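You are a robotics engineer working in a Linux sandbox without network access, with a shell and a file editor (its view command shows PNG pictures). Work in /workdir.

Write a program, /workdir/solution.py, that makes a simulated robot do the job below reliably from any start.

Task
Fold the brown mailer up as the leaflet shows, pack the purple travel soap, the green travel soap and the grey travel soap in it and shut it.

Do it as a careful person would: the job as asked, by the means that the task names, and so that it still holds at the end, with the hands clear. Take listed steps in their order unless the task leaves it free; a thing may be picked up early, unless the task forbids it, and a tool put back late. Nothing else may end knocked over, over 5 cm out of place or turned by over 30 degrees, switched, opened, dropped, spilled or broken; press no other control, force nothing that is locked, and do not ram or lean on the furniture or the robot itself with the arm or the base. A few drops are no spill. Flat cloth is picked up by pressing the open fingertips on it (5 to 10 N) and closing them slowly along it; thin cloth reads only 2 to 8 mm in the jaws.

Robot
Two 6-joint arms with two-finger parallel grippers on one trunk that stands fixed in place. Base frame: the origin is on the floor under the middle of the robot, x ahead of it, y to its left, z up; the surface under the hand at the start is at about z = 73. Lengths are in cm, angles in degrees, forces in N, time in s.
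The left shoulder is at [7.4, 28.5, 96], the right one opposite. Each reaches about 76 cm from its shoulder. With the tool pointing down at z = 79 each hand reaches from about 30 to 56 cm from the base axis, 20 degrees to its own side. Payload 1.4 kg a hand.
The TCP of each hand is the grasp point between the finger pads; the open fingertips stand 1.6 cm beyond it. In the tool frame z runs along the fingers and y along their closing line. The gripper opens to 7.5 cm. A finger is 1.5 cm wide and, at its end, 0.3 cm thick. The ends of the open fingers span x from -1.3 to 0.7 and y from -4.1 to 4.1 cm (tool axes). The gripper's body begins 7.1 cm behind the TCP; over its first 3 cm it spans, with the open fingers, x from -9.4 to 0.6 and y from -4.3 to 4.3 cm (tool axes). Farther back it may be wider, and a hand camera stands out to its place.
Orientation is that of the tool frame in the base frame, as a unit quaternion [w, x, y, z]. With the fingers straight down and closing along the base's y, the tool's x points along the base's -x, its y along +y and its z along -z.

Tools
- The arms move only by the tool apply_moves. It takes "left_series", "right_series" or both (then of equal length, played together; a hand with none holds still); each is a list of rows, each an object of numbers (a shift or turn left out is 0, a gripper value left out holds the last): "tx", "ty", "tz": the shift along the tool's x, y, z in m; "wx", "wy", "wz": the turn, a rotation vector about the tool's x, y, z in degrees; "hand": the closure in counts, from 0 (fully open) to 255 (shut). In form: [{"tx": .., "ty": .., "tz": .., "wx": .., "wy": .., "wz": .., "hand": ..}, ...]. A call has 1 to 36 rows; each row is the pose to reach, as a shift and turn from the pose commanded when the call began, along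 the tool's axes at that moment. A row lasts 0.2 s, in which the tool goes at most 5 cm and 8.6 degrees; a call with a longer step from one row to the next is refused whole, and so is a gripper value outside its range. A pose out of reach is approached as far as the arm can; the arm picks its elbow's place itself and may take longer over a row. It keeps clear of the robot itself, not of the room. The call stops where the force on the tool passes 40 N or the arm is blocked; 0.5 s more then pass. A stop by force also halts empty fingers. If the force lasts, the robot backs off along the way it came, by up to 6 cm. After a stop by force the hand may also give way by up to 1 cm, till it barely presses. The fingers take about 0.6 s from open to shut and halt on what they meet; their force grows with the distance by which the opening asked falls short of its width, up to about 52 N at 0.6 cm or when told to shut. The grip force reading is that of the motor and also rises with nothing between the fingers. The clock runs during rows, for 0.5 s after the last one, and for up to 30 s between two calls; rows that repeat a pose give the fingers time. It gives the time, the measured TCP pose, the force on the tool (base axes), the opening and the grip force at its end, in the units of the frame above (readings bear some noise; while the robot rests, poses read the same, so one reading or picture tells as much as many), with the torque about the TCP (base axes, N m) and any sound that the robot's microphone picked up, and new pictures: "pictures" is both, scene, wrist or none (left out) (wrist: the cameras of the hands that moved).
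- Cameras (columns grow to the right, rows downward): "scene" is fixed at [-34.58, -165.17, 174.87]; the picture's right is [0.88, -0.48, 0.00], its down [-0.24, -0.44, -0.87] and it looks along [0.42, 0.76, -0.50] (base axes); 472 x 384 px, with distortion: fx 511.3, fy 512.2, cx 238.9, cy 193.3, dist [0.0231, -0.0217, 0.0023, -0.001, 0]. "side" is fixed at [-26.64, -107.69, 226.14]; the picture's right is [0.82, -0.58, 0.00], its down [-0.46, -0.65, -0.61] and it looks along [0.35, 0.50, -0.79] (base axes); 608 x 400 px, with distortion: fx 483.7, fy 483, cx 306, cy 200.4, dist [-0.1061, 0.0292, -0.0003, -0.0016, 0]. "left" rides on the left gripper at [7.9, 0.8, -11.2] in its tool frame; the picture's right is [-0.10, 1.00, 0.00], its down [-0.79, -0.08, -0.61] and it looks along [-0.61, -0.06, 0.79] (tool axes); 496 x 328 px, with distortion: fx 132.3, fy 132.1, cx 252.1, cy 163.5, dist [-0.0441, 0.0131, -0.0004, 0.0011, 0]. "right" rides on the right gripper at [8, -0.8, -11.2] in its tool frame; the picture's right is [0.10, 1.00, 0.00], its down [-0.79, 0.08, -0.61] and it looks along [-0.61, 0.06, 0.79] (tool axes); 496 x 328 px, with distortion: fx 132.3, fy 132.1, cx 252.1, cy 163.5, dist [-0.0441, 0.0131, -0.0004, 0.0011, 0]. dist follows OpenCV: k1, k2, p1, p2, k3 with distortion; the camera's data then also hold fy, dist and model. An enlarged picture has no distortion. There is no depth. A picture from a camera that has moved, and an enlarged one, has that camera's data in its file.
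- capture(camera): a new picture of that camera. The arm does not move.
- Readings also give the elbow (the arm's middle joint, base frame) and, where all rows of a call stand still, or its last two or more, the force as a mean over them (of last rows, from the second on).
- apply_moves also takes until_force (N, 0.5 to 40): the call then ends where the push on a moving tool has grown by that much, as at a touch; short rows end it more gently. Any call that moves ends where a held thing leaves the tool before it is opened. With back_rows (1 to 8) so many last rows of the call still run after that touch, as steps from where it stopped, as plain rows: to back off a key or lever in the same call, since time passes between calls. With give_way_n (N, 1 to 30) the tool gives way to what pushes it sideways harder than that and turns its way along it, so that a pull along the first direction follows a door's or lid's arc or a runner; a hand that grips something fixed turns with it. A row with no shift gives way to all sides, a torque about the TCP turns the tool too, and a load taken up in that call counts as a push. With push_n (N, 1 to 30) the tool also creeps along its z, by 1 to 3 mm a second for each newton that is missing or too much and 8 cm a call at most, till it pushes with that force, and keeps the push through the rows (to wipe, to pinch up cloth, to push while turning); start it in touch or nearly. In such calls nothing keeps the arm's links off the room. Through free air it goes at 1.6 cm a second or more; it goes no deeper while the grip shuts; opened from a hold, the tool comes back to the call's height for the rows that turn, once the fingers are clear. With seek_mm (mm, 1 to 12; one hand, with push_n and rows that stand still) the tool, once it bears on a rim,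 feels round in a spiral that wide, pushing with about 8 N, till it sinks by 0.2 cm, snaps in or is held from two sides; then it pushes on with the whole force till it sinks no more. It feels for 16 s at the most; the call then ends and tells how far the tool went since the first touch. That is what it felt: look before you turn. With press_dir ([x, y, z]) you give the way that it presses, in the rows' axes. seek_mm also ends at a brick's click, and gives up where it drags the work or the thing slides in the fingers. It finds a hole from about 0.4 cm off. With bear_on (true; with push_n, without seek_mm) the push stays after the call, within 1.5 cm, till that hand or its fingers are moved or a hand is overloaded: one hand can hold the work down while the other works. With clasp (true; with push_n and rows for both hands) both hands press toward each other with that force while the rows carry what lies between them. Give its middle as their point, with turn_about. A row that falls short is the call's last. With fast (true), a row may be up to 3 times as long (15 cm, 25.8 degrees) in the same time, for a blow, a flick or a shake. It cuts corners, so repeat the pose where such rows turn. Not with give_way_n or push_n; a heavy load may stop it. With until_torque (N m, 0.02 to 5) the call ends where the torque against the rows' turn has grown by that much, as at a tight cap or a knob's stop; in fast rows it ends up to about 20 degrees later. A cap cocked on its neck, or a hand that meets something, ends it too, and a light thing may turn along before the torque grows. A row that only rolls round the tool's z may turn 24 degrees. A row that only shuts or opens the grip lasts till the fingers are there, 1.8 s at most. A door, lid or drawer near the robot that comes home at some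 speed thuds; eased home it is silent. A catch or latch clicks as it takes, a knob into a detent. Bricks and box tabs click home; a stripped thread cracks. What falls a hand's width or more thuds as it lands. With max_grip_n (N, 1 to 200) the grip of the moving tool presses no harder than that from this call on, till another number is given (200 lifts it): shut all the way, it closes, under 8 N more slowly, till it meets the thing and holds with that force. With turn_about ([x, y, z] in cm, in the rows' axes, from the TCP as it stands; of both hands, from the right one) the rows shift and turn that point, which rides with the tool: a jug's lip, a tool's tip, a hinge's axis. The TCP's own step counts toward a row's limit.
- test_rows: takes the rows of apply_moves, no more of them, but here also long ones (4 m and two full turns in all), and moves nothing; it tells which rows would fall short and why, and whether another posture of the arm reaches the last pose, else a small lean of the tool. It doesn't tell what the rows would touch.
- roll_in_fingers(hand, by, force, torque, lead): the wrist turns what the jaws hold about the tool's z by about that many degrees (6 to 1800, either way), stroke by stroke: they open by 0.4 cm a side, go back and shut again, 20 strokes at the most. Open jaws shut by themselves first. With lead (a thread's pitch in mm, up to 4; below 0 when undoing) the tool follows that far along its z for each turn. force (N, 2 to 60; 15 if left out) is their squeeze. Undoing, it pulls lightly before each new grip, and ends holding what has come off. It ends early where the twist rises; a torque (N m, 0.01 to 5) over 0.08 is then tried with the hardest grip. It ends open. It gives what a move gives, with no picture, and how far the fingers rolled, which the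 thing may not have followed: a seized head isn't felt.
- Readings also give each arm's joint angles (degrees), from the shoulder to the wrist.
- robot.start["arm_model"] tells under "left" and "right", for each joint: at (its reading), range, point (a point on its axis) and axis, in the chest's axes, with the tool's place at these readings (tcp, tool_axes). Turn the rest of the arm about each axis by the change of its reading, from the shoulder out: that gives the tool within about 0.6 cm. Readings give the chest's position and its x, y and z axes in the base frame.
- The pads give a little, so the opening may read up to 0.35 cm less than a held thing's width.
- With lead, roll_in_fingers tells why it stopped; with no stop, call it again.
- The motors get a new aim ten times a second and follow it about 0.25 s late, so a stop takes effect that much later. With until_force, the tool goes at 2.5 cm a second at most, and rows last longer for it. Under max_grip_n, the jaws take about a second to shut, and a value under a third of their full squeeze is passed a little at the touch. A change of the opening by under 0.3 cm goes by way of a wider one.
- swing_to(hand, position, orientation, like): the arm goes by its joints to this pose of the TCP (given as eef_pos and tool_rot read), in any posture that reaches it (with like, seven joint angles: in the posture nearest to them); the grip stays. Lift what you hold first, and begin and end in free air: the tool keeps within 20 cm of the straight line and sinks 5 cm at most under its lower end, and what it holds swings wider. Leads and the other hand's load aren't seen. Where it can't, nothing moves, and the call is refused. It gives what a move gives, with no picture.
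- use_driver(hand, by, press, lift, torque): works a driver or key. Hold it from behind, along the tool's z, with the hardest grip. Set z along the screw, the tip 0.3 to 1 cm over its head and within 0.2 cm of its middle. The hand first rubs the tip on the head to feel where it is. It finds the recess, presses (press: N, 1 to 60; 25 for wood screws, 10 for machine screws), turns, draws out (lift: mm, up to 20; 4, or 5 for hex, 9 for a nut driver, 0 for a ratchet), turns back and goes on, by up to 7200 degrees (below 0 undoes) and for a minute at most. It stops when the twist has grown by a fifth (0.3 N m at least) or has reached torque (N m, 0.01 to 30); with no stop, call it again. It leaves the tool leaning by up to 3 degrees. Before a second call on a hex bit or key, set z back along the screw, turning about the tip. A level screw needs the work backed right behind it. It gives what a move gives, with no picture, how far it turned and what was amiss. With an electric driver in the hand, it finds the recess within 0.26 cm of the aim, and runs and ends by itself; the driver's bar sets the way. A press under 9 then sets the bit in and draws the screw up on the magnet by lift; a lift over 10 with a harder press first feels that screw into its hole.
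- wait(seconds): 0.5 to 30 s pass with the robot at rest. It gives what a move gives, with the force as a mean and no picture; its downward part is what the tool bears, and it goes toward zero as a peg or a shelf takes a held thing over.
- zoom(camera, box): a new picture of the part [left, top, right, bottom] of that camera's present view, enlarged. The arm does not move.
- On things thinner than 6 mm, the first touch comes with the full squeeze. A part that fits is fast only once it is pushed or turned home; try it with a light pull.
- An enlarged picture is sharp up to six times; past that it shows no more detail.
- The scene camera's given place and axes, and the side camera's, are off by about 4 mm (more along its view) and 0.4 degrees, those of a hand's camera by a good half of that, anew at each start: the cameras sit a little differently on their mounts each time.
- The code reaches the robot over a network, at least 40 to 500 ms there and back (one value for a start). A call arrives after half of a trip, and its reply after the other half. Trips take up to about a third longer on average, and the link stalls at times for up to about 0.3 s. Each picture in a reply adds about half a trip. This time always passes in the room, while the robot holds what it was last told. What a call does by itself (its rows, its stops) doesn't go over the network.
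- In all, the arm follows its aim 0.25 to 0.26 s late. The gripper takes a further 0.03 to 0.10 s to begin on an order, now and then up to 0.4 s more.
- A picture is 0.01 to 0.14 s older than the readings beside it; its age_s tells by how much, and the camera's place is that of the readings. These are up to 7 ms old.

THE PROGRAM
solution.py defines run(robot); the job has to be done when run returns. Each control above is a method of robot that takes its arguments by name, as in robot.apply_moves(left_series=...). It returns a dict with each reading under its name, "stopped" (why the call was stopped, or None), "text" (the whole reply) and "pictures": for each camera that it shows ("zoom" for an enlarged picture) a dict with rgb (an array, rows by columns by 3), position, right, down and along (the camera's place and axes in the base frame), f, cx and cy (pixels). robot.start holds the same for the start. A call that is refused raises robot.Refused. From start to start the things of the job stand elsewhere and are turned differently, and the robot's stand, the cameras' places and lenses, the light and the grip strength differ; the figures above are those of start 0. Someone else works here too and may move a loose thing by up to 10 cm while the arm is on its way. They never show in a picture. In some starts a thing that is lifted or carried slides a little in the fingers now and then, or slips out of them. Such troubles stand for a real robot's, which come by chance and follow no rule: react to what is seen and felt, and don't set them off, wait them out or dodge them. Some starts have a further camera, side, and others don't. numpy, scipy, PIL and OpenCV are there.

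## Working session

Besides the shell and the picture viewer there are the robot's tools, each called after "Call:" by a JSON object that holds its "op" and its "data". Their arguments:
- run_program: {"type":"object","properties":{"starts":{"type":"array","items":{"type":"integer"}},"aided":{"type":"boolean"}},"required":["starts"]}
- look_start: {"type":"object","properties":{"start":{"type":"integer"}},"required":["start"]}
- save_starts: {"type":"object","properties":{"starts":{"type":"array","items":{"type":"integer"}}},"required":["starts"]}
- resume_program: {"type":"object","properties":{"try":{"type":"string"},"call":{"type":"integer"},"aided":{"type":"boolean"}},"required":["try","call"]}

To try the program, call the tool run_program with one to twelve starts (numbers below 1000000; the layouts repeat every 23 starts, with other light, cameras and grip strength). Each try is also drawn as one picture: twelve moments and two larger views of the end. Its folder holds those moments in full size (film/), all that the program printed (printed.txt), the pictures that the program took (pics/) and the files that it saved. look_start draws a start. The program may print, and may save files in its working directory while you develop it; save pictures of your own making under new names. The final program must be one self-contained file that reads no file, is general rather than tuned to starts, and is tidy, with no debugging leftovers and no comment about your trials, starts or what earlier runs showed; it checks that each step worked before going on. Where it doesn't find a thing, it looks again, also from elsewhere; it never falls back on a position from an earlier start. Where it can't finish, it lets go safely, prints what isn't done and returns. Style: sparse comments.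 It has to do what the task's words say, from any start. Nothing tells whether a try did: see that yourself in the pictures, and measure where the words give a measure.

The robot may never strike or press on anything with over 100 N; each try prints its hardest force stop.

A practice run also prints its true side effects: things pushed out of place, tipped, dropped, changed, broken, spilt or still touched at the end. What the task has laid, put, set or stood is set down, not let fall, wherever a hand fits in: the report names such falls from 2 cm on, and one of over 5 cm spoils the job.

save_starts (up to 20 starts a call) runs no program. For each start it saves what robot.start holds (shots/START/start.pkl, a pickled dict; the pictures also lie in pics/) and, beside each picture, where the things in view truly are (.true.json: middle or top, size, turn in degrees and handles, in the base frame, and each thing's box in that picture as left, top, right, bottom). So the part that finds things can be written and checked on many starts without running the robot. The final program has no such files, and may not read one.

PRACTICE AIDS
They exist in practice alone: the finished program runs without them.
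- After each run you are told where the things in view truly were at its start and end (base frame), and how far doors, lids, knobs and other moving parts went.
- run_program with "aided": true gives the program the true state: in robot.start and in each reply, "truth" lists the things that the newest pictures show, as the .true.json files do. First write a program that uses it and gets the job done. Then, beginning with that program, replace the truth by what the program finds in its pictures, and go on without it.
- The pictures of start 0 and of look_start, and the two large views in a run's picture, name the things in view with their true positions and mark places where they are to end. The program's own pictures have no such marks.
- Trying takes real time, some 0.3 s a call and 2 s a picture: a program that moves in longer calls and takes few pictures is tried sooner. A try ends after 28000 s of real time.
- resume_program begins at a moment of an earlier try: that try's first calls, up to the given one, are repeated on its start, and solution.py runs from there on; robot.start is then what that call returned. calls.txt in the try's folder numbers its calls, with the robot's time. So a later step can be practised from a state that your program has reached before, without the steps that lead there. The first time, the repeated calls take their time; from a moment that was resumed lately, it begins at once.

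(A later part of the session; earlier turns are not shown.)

```bash
cd /workdir; ls; ls src; cat src/a_core.py src/b_model.py src/c_shape.py
```

```text
006_start11.cal
006_start9.cal
b.txt
cal.py
cal2.py
cal3.py
design.py
dry.py
fitk.py
g1.py
g2.py
g3.py
g4.py
g5.py
g6.py
g7.py
g8.py
lay.py
montage.py
opt.py
pics
runs
shots
show.sh
solution.py
src
start0
t_cmd.py
t_ik.py
t_sight.py
tab.py
tab2.py
tools.py
v.png
v2.png
v3.png
__pycache__
a_core.py
b_model.py
c_shape.py
c_vis0.py
d_sight.py
e_motion.py
f_fold.py
x_dev.py
x_lab.py
x_pry.py
import re
from functools import lru_cache
from types import SimpleNamespace
import numpy as np
import cv2
from scipy.spatial.transform import Rotation as Rot
from scipy.ndimage import gaussian_filter, map_coordinates
from scipy.optimize import least_squares
from scipy.spatial.distance import cdist

SIDES = ('left', 'right')
UP = np.array([0.0, 0.0, 1.0])
TABLE = 73.0
JOINT_STIFFNESS = np.array([80.0, 80, 80, 10, 10, 10])
MOST_GIVE = 10.5, 18.0
JOINT_FRICTION = np.array([0.3, 0.55, 0.5, 0.06, 0.06, 0.06])


def unit(v):
    v = np.asarray(v, float)
    return v / np.linalg.norm(v)


def cross(a, b):
    return np.array([a[1] * b[2] - a[2] * b[1], a[2] * b[0] - a[0] * b[2], a[0] * b[1] - a[1] * b[0]], float)


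def rot(axis, deg):
    return cv2.Rodrigues(unit(axis) * np.radians(deg))[0]


def pose(p=(0, 0, 0), R=np.eye(3)):
    T = np.eye(4)
    T[:3, :3] = R
    T[:3, 3] = p
    return T


def inv(T):
    return pose(-T[:3, :3].T @ T[:3, 3], T[:3, :3].T)


def apply(T, pts):
    return np.asarray(pts, float) @ T[:3, :3].T + T[:3, 3]


def rotvec(R):
    return Rot.from_matrix(R).as_rotvec(degrees=True)


def turn(point, axis, deg):
    R = rot(axis, deg)
    return pose(np.asarray(point, float) - R @ np.asarray(point, float), R)


def blend(A, B, s):
    R = A[:3, :3] @ Rot.from_rotvec(s * rotvec(A[:3, :3].T @ B[:3, :3]), degrees=True).as_matrix()
    return pose(A[:3, 3] + s * (B[:3, 3] - A[:3, 3]), R)


def gap(A, B):
    return np.linalg.norm(A[:3, 3] - B[:3, 3]), np.linalg.norm(rotvec(A[:3, :3].T @ B[:3, :3]))


def axes(z, x):
    z = unit(z)
    x = unit(np.asarray(x, float) - z * np.dot(x, z))
    return np.column_stack([x, cross(z, x), z])


def read_pose(reply, side):
    w, x, y, z = reply[side + '_tool_rot']
    return pose(reply[side + '_eef_pos'], Rot.from_quat([x, y, z, w]).as_matrix())


class Arm:
    """Closed-form kinematics of one arm, from the model that the robot reports."""

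    def __init__(self, start, side):
        m = start['arm_model'][side]
        chest = pose(start['chest position'], np.array(start['chest axes']).T)
        pts = apply(chest, m['point'])
        ax = np.array(m['axis']) @ chest[:3, :3].T
        tool = chest @ pose(m['tcp'], np.array(m['tool_axes']).T)
        q = m['at']
        self.base = np.array([pts[0][0], pts[0][1], pts[1][2]])
        self.offset = np.linalg.norm((pts[1] - pts[0])[:2])
        self.upper = np.linalg.norm(pts[3] - pts[1])
        self.fore = np.linalg.norm(pts[4] - pts[3])
        wrist = pts[5] + unit(ax[5]) * np.dot(pts[6] - pts[5], unit(ax[5]))
        self.link = np.linalg.norm(wrist - pts[4])
        self.wrist = apply(inv(tool), wrist)
        f = pts[4] - pts[3]
        self.crank = q[1] + q[3] - np.degrees(np.arctan2(np.linalg.norm(f[:2]), f[2]))
        self.range = np.array([m['range'][i] for i in (0, 1, 3, 4, 5, 6)])
        self.usual = np.array([-30 * np.sign(self.base[1]), 35, 90, 35, 90, 0])

    def solve(self, T):
        """Joint angles, the margin to the nearest limit (degrees), and the joints' places."""
        w = apply(T, self.wrist)
        d = w - self.base
        yaw = np.arctan2(d[1], d[0])
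        out = np.array([np.cos(yaw), np.sin(yaw), 0.0])
        lat = np.array([-out[1], out[0], 0.0])
        z = T[:3, 2]
        side = np.degrees(np.arcsin(np.clip(z @ lat, -1, 1)))
        pitch = np.arctan2(z @ out, z[2]) % (2 * np.pi)
        along = out * np.sin(pitch) + UP * np.cos(pitch)
        k = cross(lat, along)
        roll = np.degrees(np.arctan2(-T[:3, 1] @ k, T[:3, 0] @ k))
        p4 = w - self.link * along
        shoulder = self.base + self.offset * out
        r, h = (p4 - shoulder) @ out, (p4 - shoulder)[2]
        span = np.hypot(r, h)
        c = (span ** 2 - self.upper ** 2 - self.fore ** 2) / (2 * self.upper * self.fore)
        bend = np.arccos(np.clip(c, -1, 1))
        a = np.arctan2(r, h) - np.arctan2(self.fore * np.sin(bend), self.upper + self.fore * np.cos(bend))
        q2, q3 = np.degrees(a), np.degrees(bend) + self.crank
        q = np.array([np.degrees(yaw), q2, q3, np.degrees(pitch) - q2 - q3, 90 - side, roll])
        margin = min(np.min(q - self.range[:, 0]), np.min(self.range[:, 1] - q),
                     (self.upper + self.fore - 0.5 - span) * 4)
        elbow = shoulder + self.upper * (out * np.sin(a) + UP * np.cos(a))
        return q, margin, np.array([shoulder, elbow, p4, w])

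    def within(self, T):
        """T, or a pose near it that keeps off the joints' limits and the arm's full stretch."""
        q, margin, _ = self.solve(T)
        if margin > 1:
            return T
        low = self.range[:, 0] + 1
        low[2] = self.crank + 12
        return self.bent(T, np.clip(q, low, self.range[:, 1] - 1) - q)

    def screws(self, T):
        """A point on each joint's axis, and that axis, with the tool at T."""
        q, _, (shoulder, elbow, p4, w) = self.solve(T)
        a = np.radians(q[0])
        lat = np.array([-np.sin(a), np.cos(a), 0.0])
        return [(self.base, UP), (shoulder, lat), (elbow, lat), (p4, lat),
                (w, cross(lat, unit(w - p4))), (w, T[:3, 2])]

    def bent(self, T, degrees):
        """The tool's pose after the joints have turned on from T by these angles."""
        for (p, a), d in list(zip(self.screws(T), degrees))[::-1]:
            T = turn(p, a, d) @ T
        return T

    def levers(self, T, point):
        return np.array([cross(a, apply(T, point) - p) / 100 for p, a in self.screws(T)])

    def pressing(self, T, point, force):
        """The command under which the soft joints rest at T while that tool point exerts the force."""
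        give = np.degrees(self.levers(T, point) @ force / JOINT_STIFFNESS)
        return self.bent(T, give / max(1, *np.divide(gap(T, self.bent(T, give)), MOST_GIVE)))

    def stiffness(self, T, point):
        """Newtons per centimetre by which that tool point is pushed aside."""
        levers = self.levers(T, point)
        return np.linalg.inv(100 * levers.T / JOINT_STIFFNESS @ levers)

    def exerted(self, command, T, point):
        """The force that the tool point exerts, from how far the joints stand off their command."""
        torque = np.radians(self.solve(command)[0] - self.solve(T)[0]) * JOINT_STIFFNESS
        return np.linalg.lstsq(self.levers(T, point) / JOINT_FRICTION[:, None], torque / JOINT_FRICTION, rcond=None)[0]

    def error_terms(self, T):
        """How offset, sag and gear error of each joint enter its true angle."""
        q, _, (shoulder, elbow, p4, w) = self.solve(T)
        masses = [(1.2, (shoulder + elbow) / 2), (1.0, (elbow + p4) / 2), (0.45, (p4 + w) / 2), (0.4, w),
                  (0.75, apply(T, [-4, 0, -9.5]))]
        load = [sum(m * 0.098 * cross(UP, c - p) @ a for m, c in masses[max(i - 1, 0):])
                for i, (p, a) in enumerate(self.screws(T))]
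        return np.hstack([np.eye(6), np.diag(load / np.array([1, 5, 5, 1, 1, 1])), np.diag(np.radians(q - self.usual))])
from a_core import *

# The blank in its own frame: x to the right, y towards the lid, z up from the table.
CARD = 0.3
HALF_OUTLINES = {
    'base': (None, None, [(10.33, -5.4), (10.33, 5.4)]),
    'front': ('base', (0, -5.4), [(10.0, -12.68), (10.0, -5.4)]),
    'back': ('base', (0, 5.4), [(10.0, 5.4), (10.0, 12.68)]),
    'lid': ('back', (0, 12.68), [(9.22, 12.68), (9.22, 23.18)]),
    'tuck': ('lid', (0, 23.18), [(8.72, 23.18), (8.72, 27.7), (8.55, 28.55), (8.05, 29.3), (7.3, 29.8), (6.4, 29.98)]),
}
SIDE_OUTLINES = {
    'outer': ('base', 10.33, [(10.33, -5.55), (17.63, -5.55), (17.63, 5.55), (10.33, 5.55)]),
    'top': ('outer', 17.63, [(17.63, -5.2), (18.33, -5.2), (18.33, 5.2), (17.63, 5.2)]),
    'inner': ('top', 18.33, [(18.33, -5.18), (25.45, -4.9), (25.45, 4.9), (18.33, 5.18)]),
    'ear_f': ('front', 10.0, [(10.0, -12.52), (12.5, -12.35), (14.95, -10.95), (14.95, -6.1), (14.55, -5.72), (10.0, -5.72)]),
    'ear_b': ('back', 10.0, [(10.0, 5.72), (14.55, 5.72), (14.95, 6.1), (14.95, 10.95), (12.5, 12.35), (10.0, 12.52)]),
    'wing': ('lid', 9.22, [(9.22, 13.0), (10.3, 13.2), (11.4, 13.7), (12.8, 14.7), (14.2, 16.0), (15.55, 17.5),
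                           (15.55, 20.35), (9.22, 22.6)]),
}
SIGN = {'R': 1, 'L': -1}


def build_panels():
    panels = {}
    for name, (parent, pivot, half) in HALF_OUTLINES.items():
        outline = half + [(-x, y) for x, y in half[::-1]]
        panels[name] = (parent, pivot and np.array([*pivot, CARD / 2]), pivot and unit([0, pivot[1], 0]), np.array(outline))
    for s, k in SIGN.items():
        for name, (parent, x, outline) in SIDE_OUTLINES.items():
            parent = parent + s if parent in SIDE_OUTLINES else parent
            outline = np.array(outline)[::k] * [k, 1]
            panels[name + s] = (parent, np.array([k * x, 0, CARD / 2]), np.array([k, 0.0, 0]), outline)
    return panels


PANELS = build_panels()
HINGES = [n for n in PANELS if n != 'base']
FLAT = {n: 0.0 for n in HINGES}


def panel_frames(angles):
    """For each panel, the transform from its place in the flat blank to its place when folded."""
    frames = {'base': np.eye(4)}
    for name in HINGES:
        parent, pivot, out, _ = PANELS[name]
        frames[name] = frames[parent] @ turn(pivot, np.cross(out, UP), angles[name])
    return frames


def inside(poly, xy, margin=0.0):
    e = np.roll(poly, -1, 0) - poly
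    n = np.column_stack([e[:, 1], -e[:, 0]]) / np.linalg.norm(e, axis=1)[:, None]
    return np.max(xy @ n.T - np.sum(poly * n, 1), axis=-1) < margin
from b_model import *


@lru_cache(maxsize=None)
def hand_spheres(width):
    """Spheres (x, y, z, radius) that fill the gripper, in the tool frame."""
    out = []
    for z in (1.4, 0.8, 0.1, -0.7, -1.6, -2.6, -3.8, -5.2, -6.6):
        r = np.interp(-z, [-1.6, 1.3, 5.3], [0.16, 0.38, 1.15])
        heel = np.interp(-z, [-1.6, 2.7, 4.2], [-0.45, -4.6, -9.2])
        for x in np.linspace(0.75 - r, heel + r, 2 + int((0.7 - heel - 2 * r) / (0.4 + r))):
            out += [(x, k * (width / 2 + r), z, r) for k in (1, -1)]
    out += [(x, y, -8.6, 1.4) for x in np.linspace(-8, -0.5, 5) for y in np.linspace(-2.9, 2.9, 4)]
    out += [(-4.4, 0, z, 3.0) for z in (-11, -13.5, -16, -18.5)] + [(-8, 0, -11.5, 1.6)]
    out += [(x, 0, -12, 0.9) for x in (-0.5, 1.2, 2.9, 4.6, 6.2)] + [(8.3, 0, -11.7, 2.2)]
    return np.array(out)


def arm_spheres(arm, T, width):
    """Spheres that fill the hand and its arm, in the base frame, and the margin to the joint limits."""
    _, margin, (shoulder, elbow, p4, w) = arm.solve(T)
    hand = hand_spheres(round(float(width), 1))
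    lat = np.cross(UP, unit((w - arm.base) * [1, 1, 0]))
    motor = np.cross(lat, unit(w - p4))
    links = [(*(w - d * motor), 3.2) for d in (4, 7)] + [(*p4, 3.8), (*(p4 + w) / 2, 3.5)]
    links += [(*(p4 + s * (elbow - p4)), 3.6) for s in np.linspace(0.15, 1, 6)]
    links += [(*(elbow + s * (shoulder - elbow)), 4.0) for s in (0.2, 0.4, 0.6)]
    return np.vstack([np.column_stack([apply(T, hand[:, :3]), hand[:, 3]]), links]), margin


def block_distance(spheres, low, high):
    d = np.maximum(low - spheres[:, :3], spheres[:, :3] - high)
    return np.linalg.norm(np.maximum(d, 0), axis=1) + np.minimum(d.max(1), 0) - spheres[:, 3]


def mutual_distance(a, b):
    return np.min(cdist(a[:, :3], b[:, :3]) - a[:, 3:] - b[:, 3])


def panel_distance(spheres, frame, outline):
    p = apply(inv(frame), spheres[:, :3])
    e = np.roll(outline, -1, 0) - outline
    d = p[:, None, :2] - outline
    t = np.clip(np.sum(d * e, 2) / np.sum(e * e, 1), 0, 1)
    side = np.linalg.norm(d - t[..., None] * e, axis=2).min(1) * ~inside(outline, p[:, :2])
    return np.hypot(side, p[:, 2] - CARD / 2) - CARD / 2 - spheres[:, 3]
```

```bash
cd /workdir; cat src/d_sight.py src/e_motion.py
```

```text
from c_shape import *


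def build_edges(step=0.6):
    points, outward, owner = [], [], []
    for i, (_, _, _, outline) in enumerate(PANELS.values()):
        for a, b in zip(outline, np.roll(outline, -1, 0)):
            count = max(1, int(np.linalg.norm(b - a) / step))
            for s in (np.arange(count) + 0.5) / count:
                points.append([*(a + s * (b - a)), CARD / 2])
                outward.append(unit([(b - a)[1], (a - b)[0], 0]))
                owner.append(i)
    return np.array(points), np.array(outward), np.array(owner)


def build_lineage():
    carried = np.zeros((len(PANELS), len(HINGES)))
    for i, name in enumerate(PANELS):
        while name != 'base':
            carried[i, HINGES.index(name)] = 1
            name = PANELS[name][0]
    return carried


EDGE_POINTS, EDGE_OUTWARD, EDGE_OWNER = build_edges()
LINEAGE = build_lineage()


def small_pose(x):
    return pose(x[3:6], cv2.Rodrigues(np.radians(x[:3]))[0])


def twist(point, axis):
    return np.radians(np.r_[axis, cross(point, axis)])


def frame_twists(T):
    """The twists of a degree about, and a centimetre along, each axis of the frame."""
    return np.column_stack([twist(T[:3, 3], a) for a in T[:3, :3].T] + [np.r_[0, 0, 0, a] for a in T[:3, :3].T])


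def first_hit(eye, points, frames):
    """For the ray through each point: how far on it meets card (1 = at the point), and on which panel."""
    depth, which = np.full(len(points), np.inf), np.full(len(points), -1)
    for i, (frame, (_, _, _, outline)) in enumerate(zip(frames, PANELS.values())):
        back = inv(frame)
        o = apply(back, eye)
        d = apply(back, points) - o
        t = (CARD / 2 - o[2]) / np.where(abs(d[:, 2]) < 1e-9, 1e-9, d[:, 2])
        hit = (t > 0) & (t < depth) & inside(outline, o[:2] + t[:, None] * d[:, :2], 0.12)
        depth[hit], which[hit] = t[hit], i
    return depth, which


class View:
    """One picture, with the camera's pose as far as it is known."""

    def __init__(self, name, picture, reading=None):
        self.name, self.picture, self.reading = name, picture, reading
        u, _, v = np.linalg.svd(np.column_stack([picture[k] for k in ('right', 'down', 'along')]))
        self.pose = self.given = pose(picture['position'], u @ v)
        self.rgb = gaussian_filter(picture['rgb'].astype(np.float32), (0.7, 0.7, 0))
        self.light = self.rgb.sum(2) + 15
        self.red = (self.rgb[..., 0] - self.rgb[..., 1]) / self.light
        self.size = np.array(self.light.shape[::-1])

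    def project(self, points):
        c = self.picture
        d = apply(inv(self.pose), points)
        z = np.maximum(d[..., 2], 0.3 * np.linalg.norm(d, axis=-1))
        x, y = d[..., 0] / z, d[..., 1] / z
        k1, k2, p1, p2, k3 = c.get('dist', np.zeros(5))
        r = x * x + y * y
        g = 1 + k1 * r + k2 * r * r + k3 * r ** 3
        return np.stack([c['cx'] + c['f'] * (x * g + 2 * p1 * x * y + p2 * (r + 2 * x * x)),
                         c['cy'] + c.get('fy', c['f']) * (y * g + p1 * (r + 2 * y * y) + 2 * p2 * x * y)], -1)

    def shows(self, points, border=3):
        uv = self.project(points)
        d = apply(inv(self.pose), points)
        return np.all((uv > border) & (uv < self.size - 1 - border), -1) & (d[..., 2] > 0.3 * np.linalg.norm(d, axis=-1))

    def sample(self, image, uv):
        return map_coordinates(image, [uv[..., 1], uv[..., 0]], order=1, mode='nearest')

    def hidden(self, points, spheres):
        eye = self.pose[:3, 3]
        c = spheres[:, :3] - eye
        keep = np.linalg.norm(c, axis=1) > spheres[:, 3] + 3.5
        c, r = c[keep], spheres[keep, 3] + 0.25
        span = np.linalg.norm(points - eye, axis=1)
        along = (points - eye) / span[:, None] @ c.T
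        return np.any((np.sum(c * c, 1) - along ** 2 < r * r) & (along > 0) & (along < span[:, None]), 1)

    def edges(self, frames, spheres):
        """The mailer's edges that this view should show."""
        eye = self.pose[:3, 3]
        F = frames[EDGE_OWNER]
        X = np.einsum('nij,nj->ni', F[:, :3, :3], EDGE_POINTS) + F[:, :3, 3]
        out = np.einsum('nij,nj->ni', F[:, :3, :3], EDGE_OUTWARD)
        face = F[:, :3, 2]
        span = np.linalg.norm(X - eye, axis=1)
        across = np.cross(np.cross(face, out), X - eye)
        across /= np.linalg.norm(across, axis=1)[:, None]
        across *= np.where(np.sum(across * out, 1) < 0, -1, 1)[:, None]
        depth, _ = first_hit(eye, X - 0.05 * out, frames)
        keep = self.shows(X) & ((1 - depth) * span < 0.45)
        keep[keep] = ~self.hidden(X[keep], spheres)
        X, face, across, owner, out = X[keep], face[keep], across[keep], EDGE_OWNER[keep], out[keep]
        X = X + face * (CARD / 2 * np.clip(np.sum(face * across, 1) * 4, -1, 1))[:, None]
        free = np.all([first_hit(eye, X + d * across, frames)[1] < 0 for d in (0.3, 0.7)], 0)
        uv = self.project(X)
        tangent = self.project(X + 0.05 * np.cross(face, out)) - uv
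        normal = tangent[:, ::-1] * [1, -1] / np.linalg.norm(tangent, axis=1)[:, None].clip(1e-9)
        scale = np.sum((self.project(X + 0.05 * across) - uv) * normal, 1) / 0.05
        return dict(X=X, across=across, owner=owner, free=free, uv=uv, step=normal * scale[:, None], pixel=1 / abs(scale))

    def match(self, e, reach):
        """How far across each edge the picture shows it (cm), and how clearly."""
        reach = np.maximum(reach, 2.5 * e['pixel'])
        pitch = np.maximum(reach / 24, 0.6 * e['pixel'])
        s = np.arange(-30, 31) * pitch[:, None]
        red = self.sample(self.red, e['uv'][:, None] + s[..., None] * e['step'][:, None])
        score = (red[:, 4:-8] - red[:, 8:-4]) * (red[:, :-12] > 0.045) * (red[:, 12:] < red[:, :-12] - 0.06)
        score *= e['free'][:, None]
        s = s[:, 6:-6]
        best = np.argmax(np.minimum(score, 0.08) * (1.2 - (s / reach[:, None]) ** 2).clip(0), 1)[:, None]
        near = score * (abs(np.arange(s.shape[1]) - best) <= 4)
        peak = near.max(1)
        weight = (near - 0.5 * peak[:, None]).clip(0) + 1e-12
        return np.sum(weight * s, 1) / weight.sum(1), (peak > 0.02) * 1.0


class Sight:
    """Keeps the mailer's pose, its fold angles and the errors of arms and cameras, and fits them to pictures."""

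    def __init__(self, arms):
        self.arms = arms
        arm = [2.5, 2.5, 2, 2.5, 2.5, 3] + [0.6] * 6 + [0.5] * 6 + [0.25] * 6
        self.slots = {'left': slice(0, 24), 'right': slice(24, 48), 'scene': slice(48, 54), 'side': slice(54, 60)}
        self.errors = np.zeros(60)
        self.cover = np.diag(np.square(arm * 2 + [0.4, 0.4, 0.4, 0.4, 0.4, 0.8] * 2))
        self.local = {side: np.zeros(6) for side in SIDES}
        self.box = np.eye(4)
        self.angles = dict(FLAT)

    def true(self, side, reading):
        arm = self.arms[side]
        return arm.bent(reading, arm.error_terms(reading) @ self.errors[self.slots[side]][:18] + self.local[side])

    def aim(self, side, T):
        reading = T
        for _ in range(3):
            reading = reading @ inv(self.true(side, reading)) @ T
        return reading

    def frames(self, box=None, angles=None):
        return (self.box if box is None else box) @ np.array(list(panel_frames(angles or self.angles).values()))

    def place(self, view, errors=None, jitter=np.zeros(6)):
        """Sets the view's pose; gives its twists for the lasting errors and for the passing ones."""
        x = (self.errors if errors is None else errors)[self.slots[view.name]]
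        if view.reading is None:
            view.pose = view.given @ small_pose(x + 0.1 * jitter)
            return frame_twists(view.pose), 0.1 * frame_twists(view.pose)
        arm = self.arms[view.name]
        terms = arm.error_terms(view.reading)
        view.pose = arm.bent(view.reading, terms @ x[:18] + jitter) @ inv(view.reading) @ view.given @ small_pose(x[18:])
        joints = np.column_stack([twist(*s) for s in arm.screws(view.reading)])
        return np.hstack([joints @ terms, frame_twists(view.pose)]), joints

    def fit(self, views, spheres, slide, doubts, box=None, angles=None):
        """Fits the edges in the views. slide: doubt of the box's place (cm); doubts: of the folds (degrees)."""
        box0, angles0 = (self.box if box is None else box), (angles or self.angles)
        size = 79 + 6 * len(views)
        prior = np.diag(1 / np.r_[np.ones(60), slide * 4, slide, slide, [doubts.get(h, 1.0) for h in HINGES],
                                  [0.3] * 6 * len(views)] ** 2)
        prior[:60, :60] = np.linalg.inv(self.cover)
        u, cover, spread = np.zeros(size), np.linalg.inv(prior), np.linalg.inv(prior)
        for shrink in (1, 0.7, 0.5, 0.3, 0.2, 0.1, 0.05, 0, 0):
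            box = box0 @ small_pose(np.r_[0, 0, u[60:63], 0])
            angles = {h: angles0[h] + d for h, d in zip(HINGES, u[63:79])}
            frames = self.frames(box, angles)
            hinges = np.column_stack([twist(apply(F, p), F[:3, :3] @ cross(o, UP))
                                      for F, (_, p, o, _) in zip(frames[1:], list(PANELS.values())[1:])])
            parts = []
            for i, view in enumerate(views):
                lasting, passing = self.place(view, self.errors + u[:60], u[79 + 6 * i:85 + 6 * i])
                e = view.edges(frames, spheres)
                w = np.hstack([np.cross(e['X'], e['across']), e['across']])
                J = np.zeros((len(w), size))
                J[:, self.slots[view.name]] = -w @ lasting
                J[:, 79 + 6 * i:85 + 6 * i] = -w @ passing
                J[:, 60:63] = w @ frame_twists(box)[:, 2:5]
                J[:, 63:79] = w @ hinges * LINEAGE[e['owner']]
                reach = 0.3 + 2.2 * np.sqrt(np.sum(J @ (shrink ** 2 * spread + cover * (shrink < 1)) * J, 1)).clip(0, 2)
                offset, clear = view.match(e, reach)
                parts.append((J, offset, clear, reach, 0.1 + e['pixel'], e['owner'], e['free']))
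                view.found = e, offset, clear
            J, offset, clear, reach, noise, owner, free = map(np.concatenate, zip(*parts))
            step = np.zeros(size)
            for soft in (0.6, 0.35, 0.25):
                weight = clear / noise ** 2 / (1 + ((offset - J @ step) / (soft * reach)) ** 2) ** 2
                cover = np.linalg.inv(prior + J.T * weight @ J)
                step = cover @ (J.T @ (weight * offset) - prior @ u)
            u += step
        good = (clear > 0) & (abs(offset - J @ step) < 0.06 + noise * 0.6)
        return SimpleNamespace(
            box=box0 @ small_pose(np.r_[0, 0, u[60:63], 0]), angles={h: angles0[h] + d for h, d in zip(HINGES, u[63:79])},
            doubts=dict(zip(HINGES, np.sqrt(np.diag(cover))[63:79])), errors=self.errors + u[:60], cover=cover[:60, :60],
            local={v.name: u[79 + 6 * i:85 + 6 * i] for i, v in enumerate(views) if v.name in SIDES},
            good=int(good.sum()), share=good[free].mean() if free.any() else 0.0, strain=float(u @ prior @ u),
            support={n: (int(good[owner == i].sum()), int(np.sum(free & (owner == i)))) for i, n in enumerate(PANELS)})

    def accept(self, fit):
        self.box, self.angles, self.errors = fit.box, fit.angles, fit.errors
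        self.cover = fit.cover + 1e-4 * np.eye(60)
        self.local.update(fit.local)
from d_sight import *

SHELF = np.array([-10, -40, 80.5]), np.array([15.5, 40, 86.5])
TIP = np.array([0.15, 0.0, 1.5])
OPEN = 7.5


class Trouble(Exception):
    pass


def other(side):
    return SIDES[side == 'left']


def tip_at(point, R, tip=TIP):
    return pose(np.asarray(point, float) - R @ tip, R)


class Rig:
    """Moves the arms, in true coordinates, and looks."""

    def __init__(self, robot):
        self.robot = robot
        self.arms = {s: Arm(robot.start, s) for s in SIDES}
        self.sight = Sight(self.arms)
        self.fixed = {n: View(n, p) for n, p in robot.start['pictures'].items() if n not in SIDES}
        self.lenses = {s: View(s, robot.start['pictures'][s], read_pose(robot.start, s)) for s in SIDES}
        self.command = {s: read_pose(robot.start, s) for s in SIDES}
        self.opening = {s: OPEN for s in SIDES}
        self.grip_limit = {s: 200 for s in SIDES}
        self.reply = robot.start
        self.blocks = {}
        self.adrift = set()
        self.carrying = False
        self.random = np.random.default_rng(0)

    def reading(self, side):
        return read_pose(self.reply, side)

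    def width(self, side):
        return self.reply[side + '_gripper_width']

    def where(self, side):
        return self.sight.true(side, self.reading(side))

    def spheres(self, side):
        return arm_spheres(self.arms[side], self.where(side), self.width(side))[0]

    def aim(self, side, T, force=None, tip=TIP):
        T = self.sight.aim(side, T)
        return self.arms[side].within(T if force is None else self.arms[side].pressing(T, tip, force))

    def play(self, plans, **options):
        """plans: for each hand, rows of (command, opening). Tells whether all of them ran as asked."""
        count = len(next(iter(plans.values())))
        for first in range(0, count, 36):
            series = {}
            for side, rows in plans.items():
                series[side + '_series'] = []
                for T, opening in rows[first:first + 36]:
                    D = inv(self.command[side]) @ T
                    values = np.r_[D[:3, 3] / 100, rotvec(D[:3, :3]), np.clip(255 * (1 - opening / OPEN), 0, 255)]
                    series[side + '_series'].append(dict(zip(('tx', 'ty', 'tz', 'wx', 'wy', 'wz', 'hand'), values.tolist())))
                self.command[side], self.opening[side] = T, opening
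            self.reply = self.robot.apply_moves(**series, **options)
            rest = {s: plans.get(s, [(self.command[s], self.opening[s])] * count) for s in SIDES}
            if 'now the measured' in self.reply['text']:
                self.command = {side: self.reading(side) for side in SIDES}
            slip = re.search(r'row (\d+).*left the tool', self.reply['stopped'] or '')
            if slip and not self.carrying:
                rest = {s: list(zip(*rows[first + int(slip[1]) - 1:])) for s, rows in rest.items()}
                return self.together({s: r[0] for s, r in rest.items()}, {s: r[1] for s, r in rest.items()}, 4.6, **options)
            if self.reply['stopped'] or 'out of reach' in self.reply['text']:
                self.adrift.update(SIDES)
                return False
        return True

    def anchor(self, side):
        """In free air, after a call that ended early: makes sure of the pose that the robot holds as commanded."""
        T = self.reading(side)
        try:
            self.reply = self.robot.swing_to(hand=side, position=T[:3, 3].tolist(), orientation=list(self.reply[side + '_tool_rot']),
                                             like=list(self.reply[side + '_joint angles']))
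        except self.robot.Refused:
            pass
        self.command[side] = T
        self.adrift.discard(side)

    def together(self, commands, openings={}, speed=1.5, **options):
        """Leads each hand through its commands, all in step; speed: cm in a row."""
        plans = {side: [(self.command[side], self.opening[side])] for side in commands}
        for i in range(len(next(iter(commands.values())))):
            gaps = [gap(plans[side][-1][0], commands[side][i]) for side in plans]
            count = 1 + int(max(max(far / speed, angle / min(8, 5 * speed)) for far, angle in gaps))
            for side, rows in plans.items():
                last, was = rows[-1]
                opening = openings[side][i] if side in openings else was
                rows += [(blend(last, commands[side][i], s), was + s * (opening - was)) for s in np.arange(1, count + 1) / count]
        return self.play({side: rows[1:] for side, rows in plans.items()}, **options)

    def move(self, side, commands, opening=None, speed=1.5, grip=None, **options):
        if grip is not None and grip != self.grip_limit[side]:
            options['max_grip_n'] = self.grip_limit[side] = grip
        return self.together({side: commands}, {} if opening is None else {side: np.broadcast_to(opening, len(commands))}, speed, **options)

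    def jaws(self, side, opening, grip=200):
        return self.move(side, [self.command[side]], opening, grip=grip)

    def settle(self, side, T, within=0.12):
        """Goes straight to T and takes out what friction leaves."""
        goal = self.aim(side, T)
        self.move(side, [goal])
        for _ in range(3):
            miss = goal[:3, 3] - self.reading(side)[:3, 3]
            if np.linalg.norm(miss) < within or np.linalg.norm(miss) > 1.0:
                break
            self.move(side, [pose(miss) @ self.command[side]])

    def wait(self, seconds):
        self.reply = self.robot.wait(seconds=seconds)

    def room_check(self, side, width):
        """A function that gives the clearances (cm) of this arm, at a pose, to everything known."""
        panels = [(F, p[3], apply(F, [*p[3].mean(0), 0])) for F, p in zip(self.sight.frames(), PANELS.values())
                  if apply(F, np.pad(p[3], ((0, 0), (0, 1))))[:, 2].max() > TABLE + 0.4]
        neighbour = self.spheres(other(side))

        def clearances(T):
            S, margin = arm_spheres(self.arms[side], T, width)
            card = 9.0
            for F, outline, middle in panels:
                close = S[np.linalg.norm(S[:, :3] - middle, axis=1) - S[:, 3] < 14]
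                card = min(card, panel_distance(close, F, outline).min(initial=9))
            things = [block_distance(np.column_stack([apply(inv(F), S[:, :3]), S[:, 3]]), -half, half).min()
                      for F, half in self.blocks.values()]
            return np.array([margin / 2, np.min(S[:, 2] - S[:, 3]) - TABLE - CARD, block_distance(S[:-3], *SHELF).min(),
                             mutual_distance(S, neighbour), card, min(things, default=9)])
        return clearances

    def route(self, side, goal, width):
        """A clear way by the joints from where the hand is to the goal, as poses."""
        arm, start = self.arms[side], self.where(side)
        clearances = self.room_check(side, width)
        ends = [(T, clearances(T)) for T in (start, goal)]
        q0, q1 = arm.solve(start)[0], arm.solve(goal)[0]
        if ends[1][1][0] < 0:
            raise Trouble('the %s hand cannot reach its place' % side)

        def at(q):
            return arm.bent(start, q - q0)

        def free(T):
            need = np.min([c - 0.25 + 0.2 * max(0, np.dot(gap(T, E), [1, 0.2]) - 1) for E, c in ends] + [np.full(6, 1.8)], 0)
            return np.all(clearances(T) > need)

        def steps(a, b):
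            count = 1 + int(np.max(abs(b - a) * [1.0, 0.9, 0.7, 0.45, 0.35, 0.25]) / 1.6)
            return [a + s * (b - a) for s in np.arange(1, count + 1) / count]

        def joined(a, b):
            qs = steps(a, b)
            return all(free(at(q)) for q in qs[2::4] + qs[0::4] + qs[1::2])

        def exits(T, q):
            found = [q]
            for shift in (6 * UP, -6 * T[:3, 2], 12 * UP, 10 * UP - 6 * T[:3, 2], 20 * UP):
                r, margin, _ = arm.solve(pose(shift) @ T)
                if margin > 2 and joined(q, r):
                    found.append(r)
            return found

        def ways():
            yield [q0, q1]
            outs, ins = exits(start, q0), exits(goal, q1)
            for a, b in sorted(((a, b) for a in outs for b in ins), key=lambda p: np.abs(np.r_[p[0] - q0, p[1] - q1]).sum()):
                yield [q0, a, b, q1]
            for i in range(150):
                a, b = outs[self.random.integers(len(outs))], ins[self.random.integers(len(ins))]
                via = np.clip((a + b) / 2 + self.random.normal(0, 10 + i / 5, 6), arm.range[:, 0] + 5, arm.range[:, 1] - 5)
                if np.allclose(arm.solve(at(via))[0], via, atol=0.5) and free(at(via)):
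                    yield [q0, a, via, b, q1]

        for way in ways():
            legs = list(zip(way, way[1:]))
            if all(joined(a, b) for a, b in (legs[1:-1] or legs)):
                return [at(q) for a, b in legs if np.any(a != b) for q in steps(a, b)[::-2][::-1]] or [goal]
        raise Trouble('no clear way for the %s hand' % side)

    def travel(self, side, goal, opening=None):
        opening = self.opening[side] if opening is None else opening
        if side in self.adrift:
            self.anchor(side)
        if opening < self.opening[side]:
            self.jaws(side, opening)
        way = self.route(side, goal, self.width(side))
        if not self.move(side, [self.aim(side, T) for T in way], speed=4.5):
            raise Trouble('the %s arm was stopped on its way' % side)
        if opening > self.opening[side]:
            self.jaws(side, opening)

    def picture(self, name, points):
        """An enlarged picture of the part of that camera's view that holds the points."""
        if name in SIDES:
            lens = self.lenses[name]
            lens.pose = self.where(name) @ inv(lens.reading) @ lens.given
            low, high = np.array([70, 0]), np.array([lens.size[0] - 70, 0.68 * lens.size[1]])
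        else:
            lens = self.fixed[name]
            low, high = np.zeros(2), lens.size
        uv = lens.project(points[lens.shows(points)])
        if len(uv) < 3:
            return None
        a, b = np.clip(uv.min(0) - 8, low, high), np.clip(uv.max(0) + 8, low, high)
        half = np.max(np.maximum((b - a) / lens.size, 1 / 6)) * lens.size / 2
        middle = np.clip((a + b) / 2, half, lens.size - half)
        reply = self.robot.zoom(camera=name, box=np.r_[middle - half, middle + half].round().astype(int).tolist())
        return View(name, reply['pictures']['zoom'], self.reading(name) if name in SIDES else None)

    def views(self, names):
        F = self.sight.frames()[EDGE_OWNER[::4]]
        points = np.einsum('nij,nj->ni', F[:, :3, :3], EDGE_POINTS[::4]) + F[:, :3, 3]
        return [v for v in (self.picture(n, points) for n in names) if v]

    def look(self, names, slide=0.5, doubts={}):
        fit = self.sight.fit(self.views(names), np.vstack([self.spheres(s) for s in SIDES]), slide, doubts)
        self.sight.accept(fit)
        return fit
```

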